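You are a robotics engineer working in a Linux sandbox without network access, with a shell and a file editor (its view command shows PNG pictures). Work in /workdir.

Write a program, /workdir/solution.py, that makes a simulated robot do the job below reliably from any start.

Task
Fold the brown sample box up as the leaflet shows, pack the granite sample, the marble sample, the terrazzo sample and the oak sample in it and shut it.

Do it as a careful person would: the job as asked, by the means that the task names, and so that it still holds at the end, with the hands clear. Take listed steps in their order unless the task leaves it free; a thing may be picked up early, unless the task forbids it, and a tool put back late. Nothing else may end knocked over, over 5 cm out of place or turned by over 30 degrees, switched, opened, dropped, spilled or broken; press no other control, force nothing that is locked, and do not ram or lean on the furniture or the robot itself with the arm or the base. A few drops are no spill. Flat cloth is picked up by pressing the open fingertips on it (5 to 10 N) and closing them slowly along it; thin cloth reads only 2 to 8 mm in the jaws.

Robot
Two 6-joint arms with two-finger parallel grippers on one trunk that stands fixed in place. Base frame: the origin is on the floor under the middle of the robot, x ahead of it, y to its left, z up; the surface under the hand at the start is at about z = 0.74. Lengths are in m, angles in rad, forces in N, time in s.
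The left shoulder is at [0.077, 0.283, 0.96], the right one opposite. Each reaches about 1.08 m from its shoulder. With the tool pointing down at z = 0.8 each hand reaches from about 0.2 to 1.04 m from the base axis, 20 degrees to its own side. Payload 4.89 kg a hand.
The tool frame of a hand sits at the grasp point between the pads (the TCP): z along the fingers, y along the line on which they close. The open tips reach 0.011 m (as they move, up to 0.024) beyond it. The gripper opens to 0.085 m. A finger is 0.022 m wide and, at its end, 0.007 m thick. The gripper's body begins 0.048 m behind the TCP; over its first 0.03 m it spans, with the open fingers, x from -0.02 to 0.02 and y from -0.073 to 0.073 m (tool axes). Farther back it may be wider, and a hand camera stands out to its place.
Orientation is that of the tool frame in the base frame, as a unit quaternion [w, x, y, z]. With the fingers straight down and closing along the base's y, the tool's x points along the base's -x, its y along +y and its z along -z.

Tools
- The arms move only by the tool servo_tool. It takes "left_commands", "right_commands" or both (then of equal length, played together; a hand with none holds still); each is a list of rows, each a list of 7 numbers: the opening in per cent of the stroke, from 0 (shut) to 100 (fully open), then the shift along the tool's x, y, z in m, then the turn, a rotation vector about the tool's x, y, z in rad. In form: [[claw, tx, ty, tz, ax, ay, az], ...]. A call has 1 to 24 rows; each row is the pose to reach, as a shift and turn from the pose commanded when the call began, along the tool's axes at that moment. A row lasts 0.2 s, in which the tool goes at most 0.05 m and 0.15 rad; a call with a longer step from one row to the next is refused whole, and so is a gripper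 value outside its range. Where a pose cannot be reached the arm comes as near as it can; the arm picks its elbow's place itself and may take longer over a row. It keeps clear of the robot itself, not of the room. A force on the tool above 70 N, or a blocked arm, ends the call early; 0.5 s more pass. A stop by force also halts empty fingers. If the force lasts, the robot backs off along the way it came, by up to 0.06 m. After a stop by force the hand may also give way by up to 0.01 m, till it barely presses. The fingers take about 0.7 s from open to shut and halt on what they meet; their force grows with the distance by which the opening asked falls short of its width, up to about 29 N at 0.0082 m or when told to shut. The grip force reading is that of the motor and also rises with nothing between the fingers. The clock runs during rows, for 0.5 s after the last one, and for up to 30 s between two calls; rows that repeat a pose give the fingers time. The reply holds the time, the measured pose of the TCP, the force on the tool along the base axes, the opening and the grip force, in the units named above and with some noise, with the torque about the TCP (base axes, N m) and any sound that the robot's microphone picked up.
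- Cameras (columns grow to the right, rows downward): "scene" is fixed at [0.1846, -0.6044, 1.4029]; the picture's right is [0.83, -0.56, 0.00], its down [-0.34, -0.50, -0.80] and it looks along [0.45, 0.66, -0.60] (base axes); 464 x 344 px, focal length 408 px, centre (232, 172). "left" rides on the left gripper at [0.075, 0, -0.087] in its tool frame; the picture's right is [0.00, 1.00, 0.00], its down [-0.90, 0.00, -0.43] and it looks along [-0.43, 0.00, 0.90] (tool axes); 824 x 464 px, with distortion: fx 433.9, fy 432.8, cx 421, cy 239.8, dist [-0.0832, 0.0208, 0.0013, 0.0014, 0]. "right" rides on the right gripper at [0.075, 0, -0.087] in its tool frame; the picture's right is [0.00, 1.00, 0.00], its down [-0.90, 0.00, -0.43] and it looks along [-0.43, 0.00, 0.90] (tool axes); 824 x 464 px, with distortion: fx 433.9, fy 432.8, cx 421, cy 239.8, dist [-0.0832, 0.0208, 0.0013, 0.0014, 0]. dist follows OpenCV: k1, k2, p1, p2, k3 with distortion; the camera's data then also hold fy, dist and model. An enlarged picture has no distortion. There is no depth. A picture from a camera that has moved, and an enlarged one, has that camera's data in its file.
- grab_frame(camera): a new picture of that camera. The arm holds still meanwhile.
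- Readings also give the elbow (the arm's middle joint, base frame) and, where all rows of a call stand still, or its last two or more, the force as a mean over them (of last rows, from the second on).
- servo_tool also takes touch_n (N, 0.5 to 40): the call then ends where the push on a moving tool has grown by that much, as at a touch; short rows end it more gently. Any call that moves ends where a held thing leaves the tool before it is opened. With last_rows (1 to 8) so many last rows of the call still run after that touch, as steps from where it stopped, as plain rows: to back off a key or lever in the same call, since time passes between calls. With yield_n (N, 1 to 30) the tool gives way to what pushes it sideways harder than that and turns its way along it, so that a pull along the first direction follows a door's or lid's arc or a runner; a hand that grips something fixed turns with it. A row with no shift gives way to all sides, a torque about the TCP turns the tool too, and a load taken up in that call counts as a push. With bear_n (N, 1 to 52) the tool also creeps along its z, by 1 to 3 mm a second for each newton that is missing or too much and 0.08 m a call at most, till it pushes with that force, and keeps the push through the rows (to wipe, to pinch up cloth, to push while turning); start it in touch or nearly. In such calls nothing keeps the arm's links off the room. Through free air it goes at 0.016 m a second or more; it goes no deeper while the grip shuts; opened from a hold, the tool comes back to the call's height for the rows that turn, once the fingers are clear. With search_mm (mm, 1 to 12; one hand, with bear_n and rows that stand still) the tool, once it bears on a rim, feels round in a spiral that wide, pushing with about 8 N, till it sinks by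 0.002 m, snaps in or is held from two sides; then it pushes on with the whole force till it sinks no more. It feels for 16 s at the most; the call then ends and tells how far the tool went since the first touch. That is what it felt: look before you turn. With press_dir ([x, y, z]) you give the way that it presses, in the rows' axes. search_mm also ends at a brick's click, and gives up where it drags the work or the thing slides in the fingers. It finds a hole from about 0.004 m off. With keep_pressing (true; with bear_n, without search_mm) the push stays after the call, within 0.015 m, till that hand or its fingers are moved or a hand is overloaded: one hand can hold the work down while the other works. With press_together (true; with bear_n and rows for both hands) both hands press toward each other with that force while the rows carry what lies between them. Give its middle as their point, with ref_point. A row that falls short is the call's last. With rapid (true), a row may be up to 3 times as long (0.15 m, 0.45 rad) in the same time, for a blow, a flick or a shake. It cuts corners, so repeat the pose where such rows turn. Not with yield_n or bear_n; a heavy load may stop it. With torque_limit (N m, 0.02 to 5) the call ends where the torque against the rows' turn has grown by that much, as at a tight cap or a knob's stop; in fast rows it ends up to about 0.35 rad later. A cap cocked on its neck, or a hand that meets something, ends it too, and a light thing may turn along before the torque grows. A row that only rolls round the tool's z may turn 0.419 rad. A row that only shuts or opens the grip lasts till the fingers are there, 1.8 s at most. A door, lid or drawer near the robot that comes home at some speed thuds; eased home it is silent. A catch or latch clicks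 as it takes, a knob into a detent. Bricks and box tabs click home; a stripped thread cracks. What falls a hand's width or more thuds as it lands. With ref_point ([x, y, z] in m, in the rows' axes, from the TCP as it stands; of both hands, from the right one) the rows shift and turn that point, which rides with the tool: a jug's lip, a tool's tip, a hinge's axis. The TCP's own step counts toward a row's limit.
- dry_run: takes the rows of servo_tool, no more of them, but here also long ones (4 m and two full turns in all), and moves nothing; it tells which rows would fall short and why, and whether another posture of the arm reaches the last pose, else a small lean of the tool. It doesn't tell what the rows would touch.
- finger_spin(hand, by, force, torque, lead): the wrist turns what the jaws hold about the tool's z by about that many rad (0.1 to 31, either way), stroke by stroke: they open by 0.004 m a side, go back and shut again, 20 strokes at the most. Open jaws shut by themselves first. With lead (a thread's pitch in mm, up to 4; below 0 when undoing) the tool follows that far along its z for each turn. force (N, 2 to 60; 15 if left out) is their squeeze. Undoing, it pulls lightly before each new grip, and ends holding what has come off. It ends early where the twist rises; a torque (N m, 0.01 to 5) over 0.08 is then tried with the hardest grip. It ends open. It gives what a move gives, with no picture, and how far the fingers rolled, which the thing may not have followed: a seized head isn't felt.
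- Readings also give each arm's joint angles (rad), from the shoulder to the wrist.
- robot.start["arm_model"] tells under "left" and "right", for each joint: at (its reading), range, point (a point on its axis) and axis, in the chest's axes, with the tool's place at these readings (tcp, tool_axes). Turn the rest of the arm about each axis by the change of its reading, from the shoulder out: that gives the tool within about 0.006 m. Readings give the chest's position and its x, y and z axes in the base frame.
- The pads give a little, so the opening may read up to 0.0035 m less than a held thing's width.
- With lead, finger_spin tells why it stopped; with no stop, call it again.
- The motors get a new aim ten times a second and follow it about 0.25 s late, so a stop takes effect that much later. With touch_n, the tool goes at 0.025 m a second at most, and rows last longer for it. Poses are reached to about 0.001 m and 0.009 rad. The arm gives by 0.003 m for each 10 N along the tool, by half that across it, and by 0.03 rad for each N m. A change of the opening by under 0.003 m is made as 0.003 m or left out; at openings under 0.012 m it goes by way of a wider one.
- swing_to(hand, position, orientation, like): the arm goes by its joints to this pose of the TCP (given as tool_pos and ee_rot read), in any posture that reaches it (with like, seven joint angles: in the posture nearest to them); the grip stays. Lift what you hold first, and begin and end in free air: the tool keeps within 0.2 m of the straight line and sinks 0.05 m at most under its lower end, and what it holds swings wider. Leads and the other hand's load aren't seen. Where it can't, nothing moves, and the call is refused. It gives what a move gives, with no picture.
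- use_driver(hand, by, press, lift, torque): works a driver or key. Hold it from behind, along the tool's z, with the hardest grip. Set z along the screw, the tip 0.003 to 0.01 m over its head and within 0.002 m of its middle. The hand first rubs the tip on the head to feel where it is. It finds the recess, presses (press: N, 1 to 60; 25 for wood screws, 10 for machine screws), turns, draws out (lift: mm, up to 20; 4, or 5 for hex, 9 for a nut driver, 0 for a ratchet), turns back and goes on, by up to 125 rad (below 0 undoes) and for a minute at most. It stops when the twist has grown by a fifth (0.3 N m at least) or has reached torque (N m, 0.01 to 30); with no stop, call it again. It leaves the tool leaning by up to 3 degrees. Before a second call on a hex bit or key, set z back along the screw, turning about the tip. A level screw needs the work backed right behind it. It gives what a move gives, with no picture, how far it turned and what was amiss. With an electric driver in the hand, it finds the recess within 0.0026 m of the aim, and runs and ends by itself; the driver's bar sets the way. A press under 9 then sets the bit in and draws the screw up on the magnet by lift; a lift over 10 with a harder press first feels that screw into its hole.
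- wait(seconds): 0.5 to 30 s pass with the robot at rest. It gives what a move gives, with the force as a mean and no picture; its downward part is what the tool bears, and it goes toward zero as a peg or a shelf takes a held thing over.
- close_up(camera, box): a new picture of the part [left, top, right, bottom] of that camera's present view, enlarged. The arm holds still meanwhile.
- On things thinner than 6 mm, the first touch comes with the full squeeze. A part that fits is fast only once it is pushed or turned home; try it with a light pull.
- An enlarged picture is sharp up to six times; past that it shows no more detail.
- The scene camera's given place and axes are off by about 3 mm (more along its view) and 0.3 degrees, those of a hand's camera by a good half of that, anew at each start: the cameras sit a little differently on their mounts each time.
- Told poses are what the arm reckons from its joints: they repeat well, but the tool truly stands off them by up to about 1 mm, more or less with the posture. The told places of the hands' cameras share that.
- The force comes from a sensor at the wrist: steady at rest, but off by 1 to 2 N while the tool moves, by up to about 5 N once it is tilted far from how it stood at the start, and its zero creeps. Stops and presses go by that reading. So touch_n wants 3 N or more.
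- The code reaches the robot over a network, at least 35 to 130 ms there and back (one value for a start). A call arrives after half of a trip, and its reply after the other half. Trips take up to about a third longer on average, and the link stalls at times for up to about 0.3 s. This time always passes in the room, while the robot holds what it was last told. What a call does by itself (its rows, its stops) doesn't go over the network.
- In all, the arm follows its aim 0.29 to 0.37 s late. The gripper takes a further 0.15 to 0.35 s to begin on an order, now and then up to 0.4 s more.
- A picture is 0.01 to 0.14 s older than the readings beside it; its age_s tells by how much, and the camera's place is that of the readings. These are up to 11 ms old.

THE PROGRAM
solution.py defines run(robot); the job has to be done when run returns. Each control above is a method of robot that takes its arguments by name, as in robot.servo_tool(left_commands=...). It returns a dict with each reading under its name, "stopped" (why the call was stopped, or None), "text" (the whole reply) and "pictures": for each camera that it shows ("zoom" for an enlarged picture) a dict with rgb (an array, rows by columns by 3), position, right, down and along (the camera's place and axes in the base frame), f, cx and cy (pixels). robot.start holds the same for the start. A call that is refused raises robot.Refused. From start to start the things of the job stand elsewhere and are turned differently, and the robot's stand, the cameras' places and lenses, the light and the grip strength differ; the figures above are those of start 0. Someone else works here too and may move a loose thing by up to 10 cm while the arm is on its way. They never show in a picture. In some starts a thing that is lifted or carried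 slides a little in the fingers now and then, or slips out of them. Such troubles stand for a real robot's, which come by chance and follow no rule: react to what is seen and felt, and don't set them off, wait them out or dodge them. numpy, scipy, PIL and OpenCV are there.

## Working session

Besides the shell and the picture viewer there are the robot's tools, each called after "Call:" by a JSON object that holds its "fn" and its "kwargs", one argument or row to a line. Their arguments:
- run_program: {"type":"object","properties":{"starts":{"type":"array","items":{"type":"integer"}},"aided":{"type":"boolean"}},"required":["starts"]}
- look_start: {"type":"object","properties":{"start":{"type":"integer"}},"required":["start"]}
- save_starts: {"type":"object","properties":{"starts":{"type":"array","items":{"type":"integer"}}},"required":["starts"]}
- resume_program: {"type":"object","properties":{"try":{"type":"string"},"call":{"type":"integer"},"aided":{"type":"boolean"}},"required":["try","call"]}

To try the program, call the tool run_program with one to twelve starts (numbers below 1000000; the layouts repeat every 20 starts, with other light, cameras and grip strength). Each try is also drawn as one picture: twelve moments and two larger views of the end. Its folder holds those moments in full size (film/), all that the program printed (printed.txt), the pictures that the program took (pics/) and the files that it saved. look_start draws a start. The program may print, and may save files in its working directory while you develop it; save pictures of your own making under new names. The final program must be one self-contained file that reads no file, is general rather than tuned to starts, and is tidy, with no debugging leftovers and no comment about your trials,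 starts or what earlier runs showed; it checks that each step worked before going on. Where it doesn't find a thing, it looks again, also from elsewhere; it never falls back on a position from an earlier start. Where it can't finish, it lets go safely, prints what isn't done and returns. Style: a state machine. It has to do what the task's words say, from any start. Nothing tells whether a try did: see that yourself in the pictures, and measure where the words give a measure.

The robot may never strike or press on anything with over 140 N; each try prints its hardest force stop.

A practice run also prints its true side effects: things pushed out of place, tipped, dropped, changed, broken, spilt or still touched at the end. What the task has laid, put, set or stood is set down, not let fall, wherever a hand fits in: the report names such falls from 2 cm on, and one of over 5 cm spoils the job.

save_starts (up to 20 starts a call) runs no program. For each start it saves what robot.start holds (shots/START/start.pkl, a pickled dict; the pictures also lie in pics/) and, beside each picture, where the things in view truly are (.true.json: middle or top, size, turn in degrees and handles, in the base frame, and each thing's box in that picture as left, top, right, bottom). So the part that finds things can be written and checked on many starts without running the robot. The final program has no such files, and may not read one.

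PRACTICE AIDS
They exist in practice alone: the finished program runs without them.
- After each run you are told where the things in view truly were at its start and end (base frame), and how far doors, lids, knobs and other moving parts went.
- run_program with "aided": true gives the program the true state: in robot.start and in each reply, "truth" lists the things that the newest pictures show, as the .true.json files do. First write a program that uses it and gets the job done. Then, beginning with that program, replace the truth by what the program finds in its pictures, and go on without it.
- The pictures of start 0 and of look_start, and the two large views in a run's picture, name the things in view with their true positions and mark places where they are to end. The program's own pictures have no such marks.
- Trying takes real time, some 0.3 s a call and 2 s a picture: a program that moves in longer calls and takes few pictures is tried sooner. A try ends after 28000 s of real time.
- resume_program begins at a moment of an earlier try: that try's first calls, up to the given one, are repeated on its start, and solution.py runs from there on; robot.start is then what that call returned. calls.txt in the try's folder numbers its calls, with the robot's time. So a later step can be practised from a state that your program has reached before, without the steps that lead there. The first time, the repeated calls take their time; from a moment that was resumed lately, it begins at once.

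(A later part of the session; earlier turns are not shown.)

```bash
cd /workdir; cat src/e_job.py
```

```text
    # ---- packing

    def grasp_pose(self, place, width, flip, height=0, gap=None):
        """The jaws span that side of a sample at a place, with the camera to the one or the other end."""
        across = U if width == SAMPLE[0] else V
        return place.pose(Z * (3 + height), pointing(-Z, flip * np.cross(across, Z)), tip(width), gap)

    def carry_way(self, grasp, drop, height, detour):
        """From a grasp up to that height, by the detour's points and round with the wrist, to above the slot."""
        spots = [grasp.point] + [self.box.to_base(point) for point in detour] + [drop.point]
        shares = [0] + [0.5] * len(detour) + [1]
        return [Pose(vec(*spot[:2], grasp.point[2] + height), between(grasp, drop, share).axes, grasp.gap)
                for spot, share in zip(spots, shares)]

    def plan_carry(self, sample, slot):
        """The lowest way on which a hand can take a sample to a slot, or None."""
        goal, width = self.sight.in_slot(slot), slot.width
        obstacles = self.sight.obstacles(but=sample, with_box=True)
        if obstacles.query(sample_points(goal))[0].min() < 3.5:
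            return None
        corners = np.array(list(product((-15, 0, 15), (-1, 0, 1), (tip(width)[2] - 7,), (13,))), float)
        load = corners * vec(1.2, width / 2 - 12, 1, 1)
        place = self.box.from_base(sample.origin)
        detours = [[]] + [[vec(u, place[1], 0), vec(u, 40, 0)] for u in (175, 205, -190) if place[1] > 60]
        for hand in sorted(self.rig.hands, key=lambda h: -self.own(h) @ place):
            park = {self.other(hand): [self.parking(self.other(hand))]}

            def room(way, load=None):
                return self.rig.margin({hand: way}, obstacles, load, {hand: way[:1], **park})

            takes = [f for f in (1, -1) if room([self.grasp_pose(sample, width, f, h, width + 18) for h in (90, 0)]) > 2]
            puts = [f for f in (1, -1) if room([self.grasp_pose(goal, width, f, h, width + 8) for h in (90, 8)]) > 0]
            for height, detour, take, put in product((80, 110, 150, 200, 250), detours, takes, puts):
                grasp, drop = self.grasp_pose(sample, width, take, gap=width), self.grasp_pose(goal, width, put, 65)
                twist = np.linalg.norm(turn_between(grasp.axes, drop.axes))
                if twist < 150 and room(self.carry_way(grasp, drop, height, detour) + [drop], load) > 6:
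                    return Carry(hand, take, put, height, detour)
        return None

    def parking(self, hand):
        return self.box.pose(vec(-60, 0, 290) + 300 * self.own(hand), gap=0)

    def pack(self):
        self.look(COVER)
        self.find_samples()
        loose, packed = self.sight.loose, self.sight.packed
        if not loose or len(packed) == len(SAMPLE_NAMES):
            return self.tuck_wings
        vacant = [slot for slot in SLOTS if slot not in packed and (slot.layer == 0 or slot._replace(layer=0) in packed)]
        strays = [sample for sample in loose if sample.origin[2] > TABLE]  # they have fallen into the box
        for slot, sample in product(vacant, strays or sorted(loose, key=lambda s: SAMPLE_NAMES.index(loose[s]))):
            plan = self.plan_carry(sample, slot)
            if plan:
                self.carry(sample, slot, plan)
                return self.pack
        if not strays:
            raise Snag("no sample can be taken to the box")
        u, v, _ = self.box.from_base(strays[0].origin)
        packed[Slot(u, v, 0, 0, strays[0].heading - self.box.heading)] = loose.pop(strays[0])
        return self.pack

    def take_sample(self, hand, sample, width, flip):
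        """Look at a sample from close by and grip it."""
        self.travel({hand: self.grasp_pose(sample, width, flip, 90, 85), self.other(hand): self.parking(self.other(hand))})
        seen = self.sight.inspect(self.sight.take(hand), sample)
        twist = (seen.heading - sample.heading + 90) % 180 - 90 if seen else 90
        if abs(twist) > 15 or seen.distance(sample) > 12:
            raise Snag("the sample is not where it was")
        place = Place(seen.x, seen.y, sample.heading + twist, height=seen.origin[2] - TABLE)
        hand.move(self.grasp_pose(place, width, flip, 30, width + 18))
        hand.approach(self.grasp_pose(place, width, flip))
        hand.set_gap(0)
        if abs(hand.gap - width) > 4:
            raise Snag("the sample is not between the fingers")
        return self.sight.loose.pop(seen)

    def set_down(self, hand, goal):
        """Lower the sample till it rests, which is early if it has slid in the fingers."""
        hand.tare()
        for newtons in (5, 8):
            hand.move(goal._replace(point=goal.point - Z * 5, gap=None), step=6, touch=newtons, carrying=True)
            if hand.pose.point[2] < goal.point[2] + 14:
                return
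        raise Snag("something is in the sample's way")

    def carry(self, sample, slot, plan):
        hand = plan.hand
        name = self.take_sample(hand, sample, slot.width, plan.take)
        grasp, drop = hand.aim, self.grasp_pose(self.sight.in_slot(slot), slot.width, plan.put)
        way = self.carry_way(grasp, drop, plan.height, plan.detour)
        try:
            hand.move(*way, drop._replace(point=drop.point + Z * 65), step=30, dwell=1, carrying=True)
            self.set_down(hand, drop)
        except Snag:
            self.rig.wait(1)
            if hand.gap > slot.width / 2:  # still held: back to where it lay
                passed = np.argmin([np.linalg.norm(pose.point[:2] - hand.aim.point[:2]) for pose in way])
                hand.move(hand.shifted(Z * (way[0].point[2] - hand.aim.point[2])), *way[passed::-1], step=30, carrying=True)
                self.set_down(hand, grasp)
            raise
        hand.set_gap(hand.gap + 8)
        hand.move(self.nudge(hand, Z * 70), step=25)
        self.sight.packed[slot] = name

    # ---- leaflet step 8: shutting

    def wing_push(self, hand, s, lean, back, lid, out=0, height=0):
        """A finger's corner on the outer face of a wing, out mm from where it holds it tucked in."""
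        toward = swing(Z, -V, 35) if hand is self.front and s == FAR else Z
        axes = pointing(-swing(toward, s * U, lean), -U)
        hinge, along, inward = lid_axes(back, lid)
        point = hinge + 120 * along + 23 * inward + s * U * (81.8 + out) + Z * height
        return self.box.pose(point, axes, tip() + vec(11 * s, 7, 0), 0)

    def tuck_wings(self):
        """Push both wings in and carry the lid over by them, till the side walls hold them."""
        self.look(COVER + WINGS)
        back, lid = self.folds["back"], self.folds["lid"]
        if back + lid > 130:
            return self.tuck_flap
        path = [(back, lid)] + [p for p in ((55, 27), (68, 31), (80, 36), (89, 42), (92, 49), (92, 65)) if p[0] > back + 5]

        def ways(option, stations):
            far, lean = option
            near = self.other(far)
            return {far: [self.wing_push(far, FAR, lean, *p) for p in stations],
                    near: [self.wing_push(near, NEAR, 20, *p) for p in stations]}

        def room(option):
            plan = ways(option, [(back, lid, 35, 90), (back, lid, 35)] + path + [(*path[-1], 25, 60)])
            return self.rig.margin(plan, self.sight.obstacles(), starts={hand: way[:1] for hand, way in plan.items()})

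        options = [(self.front, 10), (self.rear, 15), (self.front, 6), (self.rear, 10), (self.front, 3), (self.rear, 6)]
        option, _ = self.choose(options, room, enough=8)
        self.travel({hand: way[0] for hand, way in ways(option, [(back, lid, 35, 90)]).items()})
        self.rig.move(ways(option, [(back, lid, 35)]), step=20, dwell=1)
        for hand in self.rig.hands:
            hand.tare()
        self.rig.move(ways(option, path[:1]), step=5, dwell=1)
        self.rig.move(ways(option, path[1:]), step=8, dwell=1)
        self.rig.move(ways(option, [(*path[-1], 15), (*path[-1], 25, 60)]), step=10)
        self.folds.update(back=90, lid=61)
        self.folds.update({wing: 88 for wing in WINGS})
        return self.tuck_wings

    def tuck_flap(self):
        """Lower the lid, back the box with one hand and guide the flap in behind the front wall with the other."""
        self.look(COVER + ["flap"])
        back, lid, flap = (self.folds[name] for name in COVER + ["flap"])
        if lid > 72:
            return self.press_lid
        hand, backer, edge = self.front, self.rear, tip() - 11 * U

        def on_lid(back, lid, height=0):
            hinge, along, inward = lid_axes(back, lid)
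            return self.box.pose(hinge + 45 * along - (MID + height) * inward, leaning(V, 15, V), edge, 0)

        def behind(v, z):
            return self.box.pose(vec(0, v, z), leaning(V, 15, V), edge, 0)

        def on_flap(lid, angle, height=0):
            hinge, along, inward = lid_axes(90, lid)
            point = on_panel(hinge + LID * along, along, inward, angle, 16) - height * swing(inward, -along, angle)
            return self.box.pose(point, leaning(-V, 32, -V), edge, 0)

        self.travel({backer: on_lid(back, lid, 50), hand: on_flap(68, flap, 110)})
        backer.approach(on_lid(back, lid, 10))
        backer.move(on_lid(89, min(lid, 65)), on_lid(89, 73), step=5, dwell=1)
        backer.move(on_lid(89, 73, 15), behind(108, 80), step=15)
        backer.approach(behind(104, 38))
        backer.move(behind(WALL_V, 38), step=4)
        hand.move(on_flap(68, flap, 35))
        hand.approach(on_flap(68, flap, 12))
        path = [(68, flap)] + [(68, angle, -2) for angle in (75, 90, 104) if angle > flap] + [(73, 104, -2), (78, 103, -2), (82, 98, -2)]
        hand.move(*[on_flap(*p) for p in path], step=4, dwell=1)
        hand.move(self.nudge(hand, -20 * V), self.nudge(hand, -40 * V + Z * 60), step=10)
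        backer.move(self.nudge(backer, 15 * V), self.nudge(backer, 20 * V + Z * 60), step=15)
        self.folds.update(back=90, lid=81, flap=94)
        return self.tuck_flap

    def press_lid(self):
        """Press the lid down till it is flush with the rim."""
        self.look(["lid", "flap"])
        if self.folds["flap"] < 78:
            return self.reopen
        if self.folds["lid"] > 87:
            return None
        hand, spot = self.front, vec(0, -55, 0)
        self.travel({hand: self.pin_pose(hand, spot, 110)})
        hand.tare()
        hand.move(self.pin_pose(hand, spot, RIM - 0.5), step=4, dwell=1, touch=12)
        self.rig.wait(CREEP)
        hand.move(self.nudge(hand, Z * 20), step=10)
        self.folds.update(back=89, lid=91, flap=89)
        return self.press_lid

    def reopen(self):
        """The flap has stayed outside: lift the lid by it till it springs open, and begin again."""
        hand, axes = self.front, leaning(-V, 55, -U)

        def under(v, z):
            return self.box.pose(vec(0, v, z), axes, tip_edge(axes, V), 0)

        self.travel({hand: under(-150, 70)})
        hand.approach(under(-150, 28), under(-125, 28))
        hand.move(under(-91, 28), under(-91, 58), under(-80, 80), under(-58, 124), under(-14, 175), step=8)
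        hand.move(under(-80, 190), step=20)
        self.folds.update(dict.fromkeys(WINGS, 62), back=39, lid=22, flap=45)
        return self.fold_wings


def run(robot):
    Job(robot).run()
```

Call:
{"fn": "resume_program", "kwargs": {
  "try": "039_start155",
  "call": 401,
  "aided": true
}}

```text
start 155: the program ran to its end; ended at 805 s after 57 calls; force stops 0; side effects: none; picture: runs/043_start155/film.png
truly, at the start (base frame, m): brown sample box middle [0.665, 0.019, 0.741], turned 5.0 degrees; granite sample middle [0.643, 0.416, 0.75], turned 177.0 degrees; brown sample box inside top [0.665, 0.021, 0.743], turned 5.0 degrees; marble sample middle [0.775, 0.371, 0.75], turned 29.0 degrees; terrazzo sample middle [0.836, -0.179, 0.75], turned -43.0 degrees; oak sample middle [0.754, -0.315, 0.75], turned -129.0 degrees; brown sample box lid middle [0.645, 0.235, 0.741], turned to 0.0 degrees (shut 90.0, open 0.0); brown sample box left lid wing middle [0.539, 0.229, 0.741], turned to 0.0 degrees (shut 90.0, open 0.0); brown sample box lid flap middle [0.636, 0.337, 0.741], turned to 0.0 degrees (shut 90.0, open 0.0); brown sample box back wall middle [0.655, 0.13, 0.741], turned to -0.0 degrees (shut 90.0, open 0.0); brown sample box right lid wing middle [0.75, 0.248, 0.741], turned to 0.0 degrees (shut 90.0, open 0.0); brown sample box left back ear middle [0.539, 0.119, 0.741], turned to 0.0 degrees (shut 90.0, open 0.0); brown sample box inner wall middle [0.68, -0.147, 0.741], turned to -0.0 degrees (shut 90.0, open 0.0); brown sample box right back ear middle [0.77, 0.14, 0.741], turned to 0.0 degrees (shut 90.0, open 0.0); brown sample box wall top middle [0.678, -0.119, 0.741], turned to -0.0 degrees (shut 90.0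, open 0.0); brown sample box left front ear middle [0.56, -0.103, 0.741], turned to -0.0 degrees (shut 90.0, open 0.0)
truly, at the end (base frame, m): brown sample box middle [0.67, 0.014, 0.741], turned 4.0 degrees; granite sample middle [0.668, 0.052, 0.753], turned -176.0 degrees; brown sample box inside top [0.669, 0.016, 0.743], turned 4.0 degrees; marble sample middle [0.673, -0.02, 0.753], turned 5.0 degrees; terrazzo sample middle [0.723, 0.017, 0.753], turned 4.0 degrees; oak sample middle [0.618, 0.01, 0.753], turned 4.0 degrees; brown sample box left side middle [0.578, 0.007, 0.766], turned to 89.7 degrees (shut 90.0, open 0.0); brown sample box right side middle [0.761, 0.021, 0.766], turned to 89.5 degrees (shut 90.0, open 0.0); brown sample box wall top middle [0.676, -0.069, 0.79], turned to 92.9 degrees (shut 90.0, open 0.0); brown sample box inner wall middle [0.676, -0.065, 0.766], turned to 86.2 degrees (shut 90.0, open 0.0); brown sample box front wall middle [0.676, -0.072, 0.766], turned to 89.4 degrees (shut 90.0, open 0.0); brown sample box left back ear middle [0.599, 0.093, 0.766], turned to 88.5 degrees (shut 90.0, open 0.0); brown sample box right back ear middle [0.727, 0.103, 0.766], turned to 89.1 degrees (shut 90.0, open 0.0); brown sample box back wall middle [0.662, 0.12, 0.757], turned to 37.7 degrees (shut 90.0, open 0.0); brown sample box left lid wing middle [0.562, 0.161, 0.853], turned to 62.3 degrees (shut 90.0, open 0.0); brown sample box right lid wing middle [0.754, 0.175, 0.853], turned to 62.2 degrees (shut 90.0, open 0.0)
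truly, parts that move: brown sample box lid turns from 90 (shut) to 0 (open) degrees: 0 at the start, 0 to 51.1 on the way, 51.1 at the end; brown sample box left lid wing turns from 90 (shut) to 0 (open) degrees: 0 at the start, 0 to 102.1 on the way, 62.3 at the end; brown sample box lid flap turns from 90 (shut) to 0 (open) degrees: 0 at the start, 0 to 61.4 on the way, 61.4 at the end; brown sample box back wall turns from 90 (shut) to 0 (open) degrees: -0 at the start, -0 to 76.7 on the way, 37.7 at the end; brown sample box right lid wing turns from 90 (shut) to 0 (open) degrees: 0 at the start, 0 to 101.7 on the way, 62.2 at the end; brown sample box left back ear turns from 90 (shut) to 0 (open) degrees: 0 at the start, 0 to 89.5 on the way, 88.5 at the end; brown sample box inner wall turns from 90 (shut) to 0 (open) degrees: -0 at the start, -0 to 86.2 on the way, 86.2 at the end; brown sample box right back ear turns from 90 (shut) to 0 (open) degrees: 0 at the start, 0 to 89.1 on the way, 89.1 at the end
```

```bash
cd /workdir; cat src/a_base.py
```

```text
"""Fold the sample box as the leaflet shows, pack the four samples in it and shut it.

Lengths are in mm and angles in degrees; only Rig and View speak the robot's units.
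The work is laid out in the box's own frame: u leads away from the robot, v toward the
lid and z up from the table. The "front" hand is the one on the side of the front wall,
the "rear" hand the one on the side of the lid.
"""
import re
from collections import Counter, namedtuple
from contextlib import suppress
from itertools import product

import cv2
import numpy as np
from scipy import ndimage
from scipy.spatial import cKDTree
from scipy.spatial.distance import cdist
from scipy.spatial.transform import Rotation

U, V, Z = np.eye(3)
TABLE = 740.0
NEAR, FAR = -1, 1


class Snag(Exception):
    """A step did not go as it should; the hands back off and it is tried again."""


def best(options, merit_of, enough):
    """The first option whose merit is enough, else the one with most; and that merit."""
    rated = []
    for option in options:
        rated.append((option, merit_of(option)))
        if rated[-1][1] >= enough:
            break
    return max(rated, key=lambda pair: pair[1])


# ------------------------------------------------------------------ geometry

def vec(*xs):
    return np.array(xs, float)


def unit(v):
    return v / np.linalg.norm(v)


def sin(deg):
    return np.sin(np.radians(deg))


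def cos(deg):
    return np.cos(np.radians(deg))


def swing(a, b, deg):
    """The direction a, turned by deg toward b."""
    return a * cos(deg) + b * sin(deg)


def turn(rotvec):
    """The matrix of a rotation vector in degrees."""
    return cv2.Rodrigues(np.radians(rotvec))[0]


def turn_between(a, b):
    """The rotation vector, in the axes a, that turns them into the axes b."""
    return np.degrees(Rotation.from_matrix(a.T @ b).as_rotvec())


Pose = namedtuple("Pose", "point axes gap")  # of a TCP in the base frame; gap None keeps the opening


def between(a, b, share):
    return Pose(a.point + (b.point - a.point) * share, a.axes @ turn(turn_between(a.axes, b.axes) * share), b.gap)


def interpolate(starts, ways, step, twist):
    """Cut the hands' ways, which run side by side, into steps of at most that length and turn."""
    now, steps = {hand: starts[hand] for hand in ways}, []
    for i in range(max(map(len, ways.values()))):
        goal = {hand: way[min(i, len(way) - 1)] for hand, way in ways.items()}
        goal = {hand: p if p.gap is not None else p._replace(gap=now[hand].gap) for hand, p in goal.items()}
        count = max(max(np.linalg.norm(goal[h].point - now[h].point) / step,
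                        np.linalg.norm(turn_between(now[h].axes, goal[h].axes)) / twist) for h in ways)
        count = max(1, int(np.ceil(count)))
        steps += [{h: between(now[h], goal[h], (j + 1) / count) for h in ways} for j in range(count)]
        now = goal
    return steps


def pointing(along, camera):
    """Tool axes with the fingers along a direction and the camera as near as may be to a side."""
    z = unit(along)
    x = unit(camera - z * (camera @ z))
    return np.c_[x, np.cross(z, x), z]


def leaning(toward, deg, camera):
    """Tool axes with the fingers down and the wrist leaning toward a side."""
    return pointing(-swing(Z, toward, deg), camera)


DOWN = pointing(-Z, -U)


def tip(gap=0):
    """The middle between the fingertips, in tool axes."""
    return vec(0, 0, np.interp(gap, [0, 20, 43, 60, 75, 85], [24, 24, 22, 19, 15, 11.5]))


def tip_edge(axes, toward):
    """The point of the shut fingertips that lies farthest in a direction, in tool axes."""
    x, y, _ = toward @ axes
    return tip() + vec(11 * np.sign(x) * (abs(x) > 0.02), 7 * np.sign(y) * (abs(y) > 0.02), 0)


# ------------------------------------------------------------------ the box

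CARD = 2.9
MID = CARD / 2
SIDE_U, WALL_V, EAR_V = 91.5, 86.5, 83.2
WALL, WALL_TOP, INNER_WALL = 49.1, 6.8, 47.7
LID, WING_U, FLAP = 163.1, 87.0, 41.0
RIM = WALL + CARD
SAMPLE = vec(48, 60, 20)
SAMPLE_NAMES = ["granite", "marble", "terrazzo", "oak"]
# Where the samples go, and which side of them the jaws span. The middle comes first, since
# the fingers need the room beside it; the upper layer is a reserve.
Slot = namedtuple("Slot", "u v width layer heading", defaults=(0, 0))
SLOTS = [Slot(0, 36, 48), Slot(0, -33, 48), Slot(53.5, 1.5, 60), Slot(-53.5, 1.5, 60), Slot(0, 36, 48, 1), Slot(0, -33, 48, 1)]
LEAFLET_LEAN = 33

Panel = namedtuple("Panel", "parent hinge outward outline")  # as it lies in the flat blank


def cut_blank():
    """The panels of the blank; those that come in pairs are named (kind, NEAR or FAR)."""
    def both_sides(half):
        return half + [(-u, v) for u, v in reversed(half)]

    panels = {
        "floor": (None, (0, 0), V, both_sides([(91.5, -86.5), (91.5, 86.5)])),
        "front": ("floor", (0, -86.5), -V, both_sides([(93, -86.5), (93, -135.5)])),
        "top": ("front", (0, -135.5), -V, both_sides([(88.7, -135.5), (88.7, -142.3)])),
        "inner": ("top", (0, -142.3), -V, both_sides([(88.7, -142.3), (86, -190)])),
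        "back": ("floor", (0, 86.5), V, both_sides([(91.7, 86.5), (91.7, 135.6)])),
        "lid": ("back", (0, 135.6), V, both_sides([(88, 135.6), (88, 298.7)])),
        "flap": ("lid", (0, 298.7), V, both_sides([(82, 298.7), (70.5, 339.5)])),
    }
    pairs = {
        "side": ("floor", (91.5, 0), U, [(91.5, -83.5), (139.2, -83.5), (139.2, 83.5), (91.5, 83.5)]),
        "front ear": ("side", (0, -83.2), -V,
                      [(94.5, -83.2), (139, -83.2), (139, -123.5), (129, -143.5), (94.5, -143.5)]),
        "back ear": ("side", (0, 83.2), V, [(94.5, 83.2), (139, 83.2), (139, 119.5), (129, 139.5), (94.5, 139.5)]),
        "tab": ("inner", (0, -190), -V, [(69, -190), (67, -193), (37, -193), (35, -190)]),
        "wing": ("lid", (87, 0), U,
                 [(87, 142), (94, 144), (102, 149), (111, 158), (119, 170), (128, 187), (128, 276), (87, 292)]),
    }
    blank = {name: Panel(parent, vec(*hinge, MID), outward, vec(*[(u, v, MID) for u, v in outline]))
             for name, (parent, hinge, outward, outline) in panels.items()}
    for (kind, (parent, hinge, outward, outline)), s in product(pairs.items(), (NEAR, FAR)):
        flip = vec(s, 1, 1)
        blank[kind, s] = Panel((parent, s) if parent in pairs else parent, vec(*hinge, MID) * flip, outward * flip,
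                               vec(*[(u, v, MID) for u, v in outline]) * flip)
    return blank


BLANK = cut_blank()
CREASES = [name for name in BLANK if name != "floor" and name[0] != "tab"]


class Place:
    """A frame on the table, mirrored if its sense is -1."""

    def __init__(self, x, y, heading, sense=1, height=0):
        self.x, self.y, self.heading, self.sense = x, y, heading, sense
        self.origin = vec(x, y, TABLE + height)
        self.axes = np.c_[swing(U, V, heading), sense * swing(V, -U, heading), Z]

    def to_base(self, points):
        return self.origin + points @ self.axes.T

    def from_base(self, points):
        return (points - self.origin) @ self.axes

    def distance(self, other):
        return np.linalg.norm(self.origin - other.origin)

    def pose(self, point, axes=DOWN, ref=tip(), gap=None):
        """The pose that puts the tool's point ref at a point of this frame."""
        return Pose(self.to_base(point - axes @ ref), self.axes @ axes * vec(1, self.sense, 1), gap)

    def where(self, pose, ref=tip()):
        """Where in this frame a pose puts the tool's point ref."""
        return self.from_base(pose.point + pose.axes @ (ref * vec(1, self.sense, 1)))


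def fold_up(folds):
    """For each panel, the rotation and shift that take it from the flat blank to these fold angles."""
    moves = {None: (np.eye(3), np.zeros(3))}
    for name, panel in BLANK.items():
        axes, shift = moves[panel.parent]
        fold = turn(vec(panel.outward[1], -panel.outward[0], 0) * folds.get(name, 0))
        moves[name] = axes @ fold, shift + axes @ (panel.hinge - fold @ panel.hinge)
    return moves


def lid_axes(back, lid):
    """The middle of the lid's hinge, the way along the lid and the normal on its inner face."""
    return vec(0, WALL_V, MID) + WALL * swing(V, Z, back), swing(V, Z, back + lid), swing(Z, -V, back + lid)


def on_panel(hinge, outward, inward, angle, reach):
    """The point of a panel's outer face at that reach from its hinge, when folded toward inward."""
    return hinge + reach * swing(outward, inward, angle) - MID * swing(inward, -outward, angle)


def box_solids(place, folds):
    """The corners of each panel, in the base frame."""
    moves = fold_up(folds)
    return [place.to_base(np.vstack([panel.outline - Z * MID, panel.outline + Z * MID]) @ moves[name][0].T + moves[name][1])
            for name, panel in BLANK.items()]


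def sample_solids(place, depth=SAMPLE[2]):
    """The corners of a sample, from its top down to that depth."""
    return [place.to_base(np.array(list(product((-0.5, 0.5), (-0.5, 0.5), (1, 1 - depth / SAMPLE[2])))) * SAMPLE)]


def box_points(place, folds, spacing=8):
    """Points that cover the box, in the base frame."""
    moves, points = fold_up(folds), []
    for name, panel in BLANK.items():
        low, high = panel.outline.min(0), panel.outline.max(0)
        grid = product(*(np.linspace(low[i], high[i], int((high[i] - low[i]) / spacing) + 2) for i in range(2)), [MID])
        points.append(np.array(list(grid)) @ moves[name][0].T + moves[name][1])
    return place.to_base(np.vstack(points))


def sample_points(place, level=1, share=1):
    """A grid of points across that share of a sample, at a level from its bottom (0) to its top (1)."""
    steps = np.linspace(-0.5, 0.5, 10) * share
    return place.to_base(np.array(list(product(steps, steps, [level]))) * SAMPLE)
```

```bash
cd /workdir; cat src/c_robot.py; cat src/z_aid.py
```

```text
# ------------------------------------------------------------------ the arms

def gripper_balls(gap):
    """Balls (x, y, z, radius) in tool axes that cover the gripper and its camera."""
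    half, end = gap / 2, tip(gap)[2]
    balls = [(0, 0, -68, 20), (0, 0, -92, 39), (0, 0, -120, 39)]
    for s in (-1, 1):
        balls += [(0, 22 * s, -70, 20), (82, 12 * s, -97, 20), (55, 12 * s, -110, 12), (-38, 12 * s, -95, 14)]
        for x in (-1, 1):
            balls += [(7.5 * x, s * (half + 3.5), end - d, 3.5) for d in (3.5, 12, 22, 32)]
            balls += [(7 * x, s * (half + y), end - d, 7.5) for d, y in ((13, 6), (25, 11), (37, 17), (48, 23))]
            knuckle = np.linspace((s * (half + 22), end - 48), (s * (52 + 0.27 * half), -66), 4)[1:]
            balls += [(10 * x, y, z, 10) for y, z in knuckle]
    return np.array(balls, float)


def placed(balls, axes, shift):
    return np.c_[balls[:, :3] @ axes.T + shift, balls[:, 3]]


class Arm:
    """The kinematics of one arm, to weigh moves before they are made. Joint angles are in rad."""

    JOINTS = [0, 1, 3, 4, 5, 6]

    def __init__(self, model, chest):
        self.home = np.array(model["at"])[self.JOINTS]
        self.low, self.high = np.array(model["range"])[self.JOINTS].T
        self.pivots = (np.array(model["point"])[self.JOINTS] + chest) * 1000
        self.spindles = np.array([unit(a) for a in np.array(model["axis"], float)[self.JOINTS]])
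        self.tcp = (np.array(model["tcp"]) + chest) * 1000
        self.tool = Rotation.from_matrix(np.array(model["tool_axes"]).T).as_matrix()

        def tube(a, b, radius, count):
            return np.c_[np.linspace(a, b, count), np.full(count, radius)]

        _, shoulder, elbow, first, second, _ = self.pivots
        third = self.tcp - 242 * self.tool[:, 2]
        across, onward = unit(second - first), unit(third - second)
        self.links = [
            (1, tube(shoulder, elbow + 131 * across, 88, 8)),
            (2, tube(elbow, elbow + 131 * across, 70, 3)),
            (2, tube(elbow, first, 45, 9)),
            (2, tube(first - 20 * across, first + 50 * across, 42, 3)),
            (3, tube(second, second - 60 * across, 40, 2)),
            (3, tube(second - 25 * onward, second + 50 * onward, 42, 4)),
            (4, tube(third - 25 * self.tool[:, 2], third + 90 * self.tool[:, 2], 42, 6)),
        ]

    def chain(self, joints):
        """The rotation and shift of each link from where it is in the model."""
        axes, shift, moves = np.eye(3), np.zeros(3), []
        turns = Rotation.from_rotvec(self.spindles * (joints - self.home)[:, None]).as_matrix()
        for pivot, joint in zip(self.pivots, turns):
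            axes, shift = axes @ joint, shift + axes @ (pivot - joint @ pivot)
            moves.append((axes, shift))
        return moves

    def solve(self, pose, joints):
        """The joint angles next to the given ones that reach a pose, or None."""
        for _ in range(15):
            moves = self.chain(joints)
            point, axes = moves[-1][0] @ self.tcp + moves[-1][1], moves[-1][0] @ self.tool
            error = np.r_[pose.point - point, 300 * axes @ np.radians(turn_between(axes, pose.axes))]
            if np.abs(error).max() < 1:
                return joints
            spindles = np.array([r @ a for (r, _), a in zip(moves, self.spindles)])
            pivots = np.array([r @ p + t for (r, t), p in zip(moves, self.pivots)])
            jacobian = np.c_[np.cross(spindles, point - pivots), 300 * spindles].T
            change = np.linalg.solve(jacobian.T @ jacobian + 10 * np.eye(6), jacobian.T @ error)
            joints = np.clip(joints + np.clip(change, -0.3, 0.3), self.low, self.high)
        return None

    def slack(self, joints):
        """How far the joints are from their limits, from a stretched elbow and from a straight wrist."""
        limits = np.degrees(np.minimum(joints - self.low, self.high - joints))
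        return min(limits.min(), limits[2] - 8, np.degrees(np.arcsin(abs(np.sin(joints[4])))) - 12)

    def balls(self, joints, pose):
        moves = self.chain(joints)
        return np.vstack([placed(balls, *moves[link]) for link, balls in self.links]
                         + [placed(gripper_balls(pose.gap), pose.axes, pose.point)])


class Hand:
    """One hand: its readings, the pose that it was last told, and moves of it alone."""

    def __init__(self, rig, name):
        self.rig, self.name = rig, name
        self.arm = Arm(rig.robot.start["arm_model"][name], np.array(rig.robot.start["chest position"]))
        self.aim = self.pose
        self.zero = np.zeros(3)

    def reading(self, name):
        return np.array(self.rig.readings[f"{self.name}_{name}"], float)

    @property
    def gap(self):
        return float(self.reading("finger_gap")) * 1000

    @property
    def pose(self):
        axes = Rotation.from_quat(np.roll(self.reading("ee_rot"), -1)).as_matrix()
        return Pose(self.reading("tool_pos") * 1000, axes, self.gap)

    @property
    def joints(self):
        return self.reading("joint angles")[Arm.JOINTS]

    @property
    def force(self):
        return self.reading("contact_force") - self.zero

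    def take_aim(self):
        """Count the next moves from where the hand really is."""
        self.aim = self.pose._replace(gap=self.aim.gap)

    def tare(self):
        """With the hand at rest and free, count moves and forces from here."""
        self.take_aim()
        self.zero = self.reading("contact_force")

    def shifted(self, shift, gap=None):
        return Pose(self.aim.point + shift, self.aim.axes, gap)

    def reaches(self, *way):
        joints = self.joints
        for step in interpolate({self: self.aim}, {self: way}, 100, 25):
            joints = self.arm.solve(step[self], joints)
            if joints is None:
                return False
        return True

    def move(self, *way, **how):
        return self.rig.move({self: way}, **how)

    def set_gap(self, gap):
        self.move(self.shifted(0, gap), dwell=3)

    def approach(self, *way):
        """Go slowly where nothing should be in the way."""
        if self.move(*way, step=10, touch=10):
            raise Snag(f"the {self.name} hand met something in its way")
        self.tare()

    def bear(self, push, tolerance=2.5, alone=False):
        """Press with that force (if alone, with none across it); tell whether it was reached."""
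        heed = np.eye(3) if alone else np.outer(unit(push), unit(push))
        for _ in range(5):
            missing = heed @ (push + self.force)
            if np.abs(missing).max() < tolerance:
                return True
            self.move(self.shifted(np.clip(0.36 * missing, -6, 6)), step=4, dwell=1)
        return np.abs(heed @ (push + self.force)).max() < 2 * tolerance

    def ease_off(self):
        """Take the push off without sliding."""
        self.move(self.pose._replace(gap=None), step=5)


class Rig:
    """Both hands, moved along ways of poses."""

    ROWS = 24

    def __init__(self, robot):
        self.robot = robot
        self.readings = robot.start
        self.clicked = False
        self.left, self.right = self.hands = [Hand(self, "left"), Hand(self, "right")]

    def move(self, ways, step=45, twist=8, dwell=0, touch=None, carrying=False):
        """Move the hands along their ways together; tell whether a touch ended the move."""
        steps = interpolate({hand: hand.aim for hand in ways}, ways, step, twist)
        steps += steps[-1:] * dwell
        while steps:
            count = min(self.ROWS, int(140 / twist)) if self.turns_far(steps) else self.ROWS
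            batch = steps[:count]
            orders = {f"{hand.name}_commands": [self.row(hand.aim, s[hand]) for s in batch] for hand in ways}
            if touch:
                orders["touch_n"] = touch
            try:
                self.note(self.robot.servo_tool(**orders))
            except self.robot.Refused as refusal:
                raise Snag(refusal) from refusal
            for hand in ways:
                hand.aim = batch[-1][hand]
            why = self.readings["stopped"]
            if "out of reach" in self.readings["text"]:
                why = "a limit of the arm's reach was met"
            if why:
                row = re.search(r"row (\d+)", why)
                rest = {hand: [s.get(hand, hand.aim) for s in steps[int(row[1]) - 1 if row else 0:]] for hand in self.hands}
                for hand in self.hands:
                    hand.take_aim()
                if "held thing" in why and not carrying:  # only springy card that gave way
                    return self.move(rest, step, twist, 0, touch)
                if touch and not re.search("held thing|limit|block", why):
                    return True
                raise Snag(why)
            steps = steps[count:]
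        return False

    def turns_far(self, steps):
        return any(np.linalg.norm(turn_between(hand.aim.axes, pose.axes)) > 140
                   for step in steps[:self.ROWS] for hand, pose in step.items())

    @staticmethod
    def row(start, pose):
        shift = (pose.point - start.point) @ start.axes / 1000
        rotvec = np.radians(turn_between(start.axes, pose.axes))
        return [float(x) for x in (np.clip(pose.gap / 0.85, 0, 100), *shift, *rotvec)]

    def wait(self, seconds):
        self.note(self.robot.wait(seconds=seconds))

    def note(self, readings):
        self.readings = readings
        self.clicked |= "click" in readings["text"]

    def margin(self, ways, obstacles=None, load=None, starts=None):
        """The least room that the hands' ways leave: in mm to obstacles and the other arm, in degrees in the joints.

        load holds the balls, in tool axes, of what the moving hand carries.
        """
        poses = {hand: hand.aim for hand in self.hands}
        joints = {hand: hand.joints for hand in self.hands}
        least, steps = np.inf, []
        for moving, weigh in ([(starts, False)] if starts else []) + [(ways, True)]:
            for step in interpolate(poses, moving, 30 if weigh else 150, 15 if weigh else 30):
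                poses.update(step)
                steps.append(dict(poses))
                for hand, pose in step.items():
                    joints[hand] = hand.arm.solve(pose, joints[hand])
                    if joints[hand] is None:
                        return -np.inf
                if not weigh:
                    continue
                balls = {hand: hand.arm.balls(joints[hand], poses[hand]) for hand in self.hands}
                a, b = balls.values()
                least = min(least, (cdist(a[:, :3], b[:, :3]) - a[:, 3:] - b[:, 3]).min() - 12)
                for hand, pose in step.items() if obstacles else ():
                    own = balls[hand] if load is None else np.vstack([balls[hand], placed(load, pose.axes, pose.point)])
                    least = min(least, hand.arm.slack(joints[hand]), (obstacles.query(own[:, :3])[0] - own[:, 3]).min())
        return least - 50 if least > -10 and self.falls_short(steps) else least

    def falls_short(self, steps):
        """Ask the robot whether it would fail to reach any of these poses."""
        steps = steps[::-1][::len(steps) // self.ROWS + 1][::-1]
        orders = {f"{hand.name}_commands": [self.row(hand.aim, step[hand]) for step in steps] for hand in self.hands}
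        with suppress(self.robot.Refused):
            return "fall short" in self.robot.dry_run(**orders)["text"]
        return False




# ================= development only: truth-fed sight and logging
import json, pickle, builtins, inspect
LOG=open('log.txt','w')
def print(*a): LOG.write(' '.join(map(str,a))+'\n'); LOG.flush()
np.set_printoptions(precision=1,suppress=True,linewidth=200)
SHORT={'right side':'Rs','left side':'Ls','right front ear':'Rfe','left front ear':'Lfe','right back ear':'Rbe','left back ear':'Lbe','front wall':'F','wall top':'T','inner wall':'I','back wall':'B','lid':'Lid','lid flap':'Fl','right lid wing':'Rw','left lid wing':'Lw'}
BX='brown sample box'
class Spy:
    def __init__(s,r):
        s.r=r; s.start=r.start; s.Refused=r.Refused; s.T={}; s.last={}; s.n=0; s.job=None; s.note(r.start)
        if 'left_tool_pos' not in s.start or 'arm_model' not in s.start:
            s.start={**START0,**s.start,**r.wait(seconds=.5)}
    def note(s,r):
        if 'truth' in r: s.T={t['name']:t for t in r['truth']}; s.last.update(s.T)
    def angles(s): return ' '.join('%s=%.0f'%(k,s.T[BX+' '+n]['now']) for n,k in SHORT.items() if BX+' '+n in s.T and abs(s.T[BX+' '+n]['now'])>=1.5)
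    def __getattr__(s,name):
        f=getattr(s.r,name)
        def call(**kw):
            r=f(**kw); s.reply=r; s.n+=1; s.note(r); j=s.job
            if name=='dry_run' and 'short' in r['text']: print('  dry',inspect.stack(0)[3].function,r['text'][:110])
            if j is not None and name not in('grab_frame','dry_run') and j.sight.box is not None:
                fr=[x for x in inspect.stack(0)[1:8] if x.function not in('move','call','wait')]
                o='%d t%.0f %s'%(s.n,r['t'],'<'.join(x.function for x in fr[:2] if x.function!='run'))
                for k,h in(('A',j.front),('B',j.rear)):
                    p=j.box.from_base(np.array(r[h.name+'_tool_pos'])*1000+Rotation.from_quat(np.roll(r[h.name+'_ee_rot'],-1)).apply([0,0,24]))
                    if p[2]<225:
                        g=r[h.name+'_finger_gap']*1000
                        o+=' %s(%.0f %.0f %.0f)F(%.0f %.0f %.0f)'%(k,*p,*((np.array(r[h.name+'_contact_force'])-h.zero)@j.box.axes))+('g%.1f'%g if g>1 else '')
                b=s.T.get(BX)
                o+=' '+s.angles()+(' |%.0f %.0f'%tuple(j.box.from_base(np.array(b['centre'])*1000)[:2])+(' tilt%s'%b['tilt'] if b['tilt'] else '') if b else '')
                extra=[l for l in r['text'].split('\n') if l and not l.startswith(('t:','left_','right_','chest','left joints','right joints','stops so far')) and 'as much as was asked' not in l]
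                print(o+(' !'+str(extra) if extra else ''))
            return r
        return call
def true_place(T):
    b=T[BX]; C=np.array(b['centre'][:2]); th=np.radians(b['yaw']); num=den=0
    for n in ('lid flap','lid','inner wall','wall top','back wall','front wall'):
        t=T.get(BX+' '+n)
        if t and 'pivot' in t:
            d=np.array(t['pivot'][:2])-C; e=-(d[0]*np.cos(th)+d[1]*np.sin(th)); v=-d[0]*np.sin(th)+d[1]*np.cos(th); num+=e*v; den+=v*v
    if den>0.03: th+=np.clip(num/den,-.009,.009)
    th=np.degrees(th)
    return Place(*C*1000,th,1) if abs(th)<90 else Place(*C*1000,(th+360)%360-180,-1)
def true_folds(T,sense):
    o={}
    for name in CREASES:
        if isinstance(name,tuple): n=('right ' if name[1]*sense>0 else 'left ')+{'wing':'lid wing'}.get(name[0],name[0])
        else: n={'front':'front wall','top':'wall top','inner':'inner wall','back':'back wall','lid':'lid','flap':'lid flap'}[name]
        if BX+' '+n in T: o[name]=T[BX+' '+n]['now']
    return o
LEAF={0:(.268,.812,-.168,.828),1:(.14,.748,-.26,.852),2:(.12,.92,-.308,.968),3:(.22,.84,-.24,.852),4:(.2,.72,-.252,.78),5:(.268,.972,-.16,.94),6:(.28,.892,-.14,.828),7:(.12,.892,-.32,.9),8:(.24,.78,-.172,.84),9:(.28,.772,-.148,.772),10:(.42,.744,-.04,.672),11:(.188,.896,-.248,.904),12:(.24,.924,-.2,.916),13:(.08,.712,-.34,.736),14:(.08,.892,-.332,.856),15:(.32,.856,-.12,.936),16:(.18,.784,-.24,.744),17:(.06,.868,-.372,.948),18:(.3,.884,-.14,.884),19:(.22,.816,-.188,.764)}
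WHERE=[(.505,.07),(.496,.032),(.639,.069),(.555,.065),(.533,-.074),(.66,.067),(.562,.185),(.631,-.108),(.556,.039),(.498,.097),(.533,.113),(.602,-.043),(.617,.083),(.445,-.104),(.559,-.06),(.665,.019),(.535,-.033),(.63,.003),(.617,.007),(.548,-.14)]
RealSight=Sight
def sn(n): return n[0].replace('front ear','fe').replace('back ear','be')[:2]+'NF'[n[1]>0] if isinstance(n,tuple) else n[:2]
class Sight(RealSight):
    k=0
    def take(s,hand):
        v=RealSight.take(s,hand); spy=s.rig.robot; o,=(h for h in s.rig.hands if h is not hand); pic=spy.reply['pictures'][hand.name]
        v.raw=dict(pic={**pic,'rgb':cv2.imencode('.png',pic['rgb'],[cv2.IMWRITE_PNG_COMPRESSION,1])[1].tobytes()},hand=hand.name,pose=tuple(hand.pose),truth=spy.T,arms=np.vstack([placed(gripper_balls(hand.gap),hand.pose.axes,hand.pose.point),o.arm.balls(o.joints,o.pose)]))
        return v
    def save(s,kind,views,**kw):
        s.k+=1; b=s.box and (s.box.x,s.box.y,s.box.heading,s.box.sense)
        pickle.dump(dict(kind=kind,views=[v.raw for v in views],box=b,folds=dict(s.folds),by=inspect.stack(0)[3].function,**kw),open('look%03d.pkl'%s.k,'wb'))
    def fit_box(s,*a,**k): q=RealSight.fit_box(s,*a,**k); s.q.append(q); return q
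    def tell(s,kind,views,ok,panels=()):
        T={}; [T.update(v.raw['truth']) for v in views]; f={}; o='  see%03d %s%s q%s%s'%(s.k,kind,'' if ok else ' LOST',np.int32(max(s.q,key=sum)*100 if kind=='survey' else s.q[-1]*100),' RELOC' if len(s.q)>(3 if panels else 1) and kind!='survey' else '')
        o+=' box(%.0f %.0f %.1f)'%(s.box.x,s.box.y,s.box.heading)
        if BX in T:
            b=true_place(T); f=true_folds(T,b.sense); e=np.r_[b.from_base(s.box.origin)[:2],s.box.heading-b.heading]; o+=' e%s'%e+(' BAD' if np.abs(e*(1,1,2)).max()>(2.9 if kind!='survey' else 6) else '')
        print(o,' '.join('%s=%.0f'%(sn(n),s.folds[n])+('(%+.0f)'%(s.folds[n]-f[n])+' BAD'*int(abs(s.folds[n]-f[n])>6 and n not in('top','inner')) if n in f else '') for n in panels)); return ok
    def find_blank(s,views): s.q=[]; s.save('survey',views); return s.tell('survey',views,RealSight.find_blank(s,views))
    def calibrate(s,views): s.q=[]; s.save('calibrate',views); return s.tell('calibrate',views,RealSight.calibrate(s,views))
    def follow(s,views,panels): s.q=[]; s.save('follow',views,panels=list(panels)); return s.tell(inspect.stack(0)[2].function,views,RealSight.follow(s,views,panels),panels)
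    def spot_samples(s,views):
        by=inspect.stack(0)[1].function
        if by in('find_samples','take_sample'): s.save('spot',views)
        old={(n,round(p.x/12),round(p.y/12)) for p,n in s.loose.items()}; was=dict(s.loose),len(s.packed); RealSight.spot_samples(s,views)
        if by!='look' or len(was[0])!=len(s.loose) or was[1]!=len(s.packed) or any(min(np.linalg.norm(p.origin-q.origin) for q in was[0])>8 for p in s.loose):
            T=s.rig.robot.last; o='  spot %s:'%by
            for p,n in s.loose.items():
                t=T.get(n+' sample'); o+=' %s(%.0f %.0f %.0f)'%(n[0],p.x,p.y,p.heading)+('e(%.0f %.0f %.0f)'%(p.x-t['centre'][0]*1000,p.y-t['centre'][1]*1000,(p.heading-t['yaw']+90)%180-90) if t else '')
            print(o,'packed',''.join(n[0] for n in s.packed.values()))
    def inspect(s,view,sample):
        s.save('inspect',[view],sample=(sample.x,sample.y,sample.heading)); n=s.loose[sample]; p=RealSight.inspect(s,view,sample); t=s.rig.robot.last.get(n+' sample')
        print('  inspect',n,'was (%.0f %.0f %.0f)'%(sample.x,sample.y,sample.heading),'LOST' if p is None else '(%.0f %.0f %.0f)'%(p.x,p.y,p.heading)+(' e(%.0f %.0f %.0f)'%(p.x-t['centre'][0]*1000,p.y-t['centre'][1]*1000,(p.heading-t['yaw']+90)%180-90) if t else ''))
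        return p
RESUME=None; STOP=None
def run(robot):
    spy=Spy(robot); job=Job(spy); spy.job=job
    if STOP: setattr(job,STOP,lambda: None)
    if RESUME:
        for h in job.rig.hands: h.aim=h.aim._replace(gap=0 if h.gap<6 else h.gap)
        for c in('left','right','scene'): spy.grab_frame(camera=c)
        T={**T0,**spy.last}; S=job.sight; S.box=true_place(spy.last)
        for st,f in(('fold_ears',dict.fromkeys(SIDES,78)),('raise_front',dict.fromkeys(EARS,88)),('roll_front',dict(front=44,top=4,inner=21)),('raise_lid',{**dict.fromkeys(SIDES,89),'front':90,'top':86,'inner':94}),('fold_wings',dict(back=42,lid=23)),('fold_flap',dict.fromkeys(WINGS,62)),('pack',dict(flap=61)),('tuck_wings',{}),('tuck_flap',{**dict.fromkeys(WINGS,88),'back':90,'lid':60})):
            if RESUME!='raise_sides': S.folds.update(f)
            if st==RESUME: break
        S.folds.update(true_folds(spy.last,S.box.sense))
        for c,d in zip(S.cameras.values(),CAMS): c.offset,c.cast,c.gain=np.array(d[0]),np.float32(d[1]),d[2]
        S.leaflet=np.array(LEAFPTS)
        for n in SAMPLE_NAMES:
            t=T.get(n+' sample')
            if t:
                p=Place(t['centre'][0]*1000,t['centre'][1]*1000,t['yaw']); q=S.box.from_base(p.origin)[:2]
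                if RESUME in('tuck_wings','tuck_flap','press_lid','reopen'): S.packed[SLOTS[SAMPLE_NAMES.index(n)]]=n
                elif np.abs(q).max()<90: S.packed[min(SLOTS[:4],key=lambda k:np.hypot(*(q-k[:2])))]=n
                else: S.loose[p]=n
        def survey(): return getattr(job,RESUME)
        job.survey=survey
    bo=job.back_off; cnt=[0]; lk=job.look; seen=Counter()
    class Quit(Exception): pass
    def back_off():
        bo(); cnt[0]+=1
        if cnt[0]>=MAXSNAG: raise Quit
    def look(*a,**k):
        lk(*a,**k); f=inspect.stack(0)[1].function
        if 'hands' not in k and len(a)<2:
            seen[f]+=1
            if seen[f]>{'raise_sides':3,'pack':5}.get(f,2)+EXTRA: raise Quit
    job.back_off=back_off; job.look=look
    try: job.run()
    except Quit: print('QUIT')
    builtins.print('snags',cnt[0],'end t',job.rig.readings['t'],spy.angles())
MAXSNAG=4; EXTRA=3
```

```bash
cd /workdir; cat runs/043_start155/log.txt | cut -c1-230
```

```text
5 t773 mv<travel Lfe=90 Lbe=88 F=89 T=93 I=86 B=38 Lid=23 Fl=61 Rw=62 Lw=62 |0 0
  see001 look q[97 96] box(669 13 4.2) e[ 0.3 -1.8 -0. ] ba=37(-2) li=25(+2) wiF=63(+1) wiN=62(+0)
11 t779 mv<travel Rs=90 Ls=90 Rbe=89 Lbe=88 T=93 B=38 Lid=23 Fl=61 Rw=62 Lw=62 |-0 2
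12 t781 mv<tuck_wings A(128 158 143)F(-1 -1 -1) B(-127 156 143)F(0 1 0) Rs=90 Ls=90 Rbe=89 Lbe=88 T=93 B=38 Lid=23 Fl=61 Rw=62 Lw=62 |-0 2
13 t784 mv<tuck_wings A(94 157 144)F(4 0 1) B(-93 155 144)F(-4 -1 -0) Rs=90 Ls=90 Rbe=89 Lbe=88 T=93 B=38 Lid=23 Fl=61 Rw=101 Lw=101 |-0 2
14 t786 mv<tuck_wings A(94 137 150)F(4 0 1) B(-92 135 150)F(-3 1 1) Rs=90 Ls=90 Rbe=89 Lbe=88 T=93 B=42 Lid=26 Fl=61 Rw=101 Lw=102 |-0 2
      Rs=90 Ls=90 Rbe=89 Lbe=88 T=93 I=86 B=42 Lid=26 Fl=61 Rw=101 Lw=102
18 t787 mv<tuck_wings A(93 117 156)F(4 0 -1) B(-92 115 156)F(-4 1 -0) Rs=90 Ls=90 Rbe=89 Lbe=88 T=93 B=51 Lid=24 Fl=61 Rw=102 Lw=102 |-0 2
      Rs=90 Ls=90 Rbe=89 Lbe=88 T=93 B=51 Lid=24 Fl=61 Rw=102 Lw=102
22 t789 mv<tuck_wings A(94 96 159)F(3 -1 -1) B(-93 94 160)F(-3 1 0) Rs=90 Ls=90 Rbe=89 Lbe=88 T=93 B=59 Lid=23 Fl=61 Rw=101 Lw=102 |-0 2
      Rs=90 Ls=90 Rbe=89 Lbe=88 T=93 B=59 Lid=23 Fl=61 Rw=101 Lw=101
26 t791 mv<tuck_wings A(94 73 158)F(3 1 -0) B(-93 72 159)F(-3 0 -0) Rs=90 Ls=90 Rbe=89 Lbe=88 T=93 B=65 Lid=26 Fl=61 Rw=100 Lw=101 |-0 2
      Rs=90 Ls=90 Rbe=89 Lbe=88 T=93 B=65 Lid=26 Fl=61 Rw=100 Lw=101
30 t793 mv<tuck_wings A(94 50 155)F(4 0 1) B(-92 49 156)F(-3 1 -0) Rs=90 Ls=90 Rbe=89 Lbe=88 T=93 B=72 Lid=26 Fl=61 Rw=99 Lw=101 |-0 2
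      Rs=90 Ls=90 Rbe=89 Lbe=88 T=93 B=72 Lid=26 Fl=61 Rw=99 Lw=101
34 t795 mv<tuck_wings A(94 30 148)F(3 0 -0) B(-93 29 149)F(-2 0 0) Rs=90 Ls=90 Rbe=89 Lbe=89 T=93 B=77 Lid=30 Fl=61 Rw=99 Lw=100 |-0 2
      Rs=90 Ls=90 Rfe=90 Rbe=89 Lbe=89 T=93 B=77 Lid=30 Fl=61 Rw=99 Lw=100
38 t797 mv<tuck_wings A(94 10 139)F(2 -1 -0) B(-93 9 140)F(-3 2 -1) Rs=90 Ls=90 Rfe=90 Rbe=89 Lbe=89 T=93 Lid=31 Fl=61 Rw=99 Lw=101 |-0 2
      Rs=90 Ls=90 Rfe=90 Rbe=89 Lbe=89 T=93 Lid=31 Fl=61 Rw=99 Lw=101
42 t799 mv<tuck_wings A(94 -8 126)F(2 1 0) B(-92 -9 127)F(-2 1 -0) Rs=90 Ls=90 Rfe=90 Lbe=90 T=93 I=86 Lid=35 Fl=61 Rw=99 Lw=101 |-0 2
      Rs=90 Ls=90 Rfe=90 Lbe=90 T=93 I=86 Lid=35 Fl=61 Rw=99 Lw=101
46 t800 mv<tuck_wings A(94 -24 109)F(3 1 0) B(-92 -25 111)F(-3 1 0) Rs=90 Ls=90 Rfe=90 F=89 T=93 I=86 Lid=41 Fl=61 Rw=98 Lw=101 |1 1
      Rs=90 Ls=90 Rfe=90 F=89 T=93 I=86 Lid=41 Fl=61 Rw=98 Lw=101
50 t802 mv<tuck_wings A(93 -34 92)F(3 -1 3) B(-92 -34 92)F(-2 0 1) Rs=90 Ls=90 Rfe=90 F=89 T=93 I=86 Lid=51 Fl=61 Rw=98 Lw=99 |1 1
      Rs=90 Ls=90 Rfe=90 Lfe=90 F=89 T=93 I=86 Lid=51 Fl=61 Lw=99
54 t804 mv<tuck_wings A(93 -41 72)F(1 0 0) B(-92 -41 72)F(-0 1 0) Rs=90 Ls=90 Rfe=90 Lfe=90 Lbe=88 F=89 T=93 I=86 B=38 Lw=62 |1 1
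      Rs=90 Ls=90 Rfe=90 Rbe=89 Lbe=88 F=89 T=93 I=86 B=38 Rw=62 Lw=62
```

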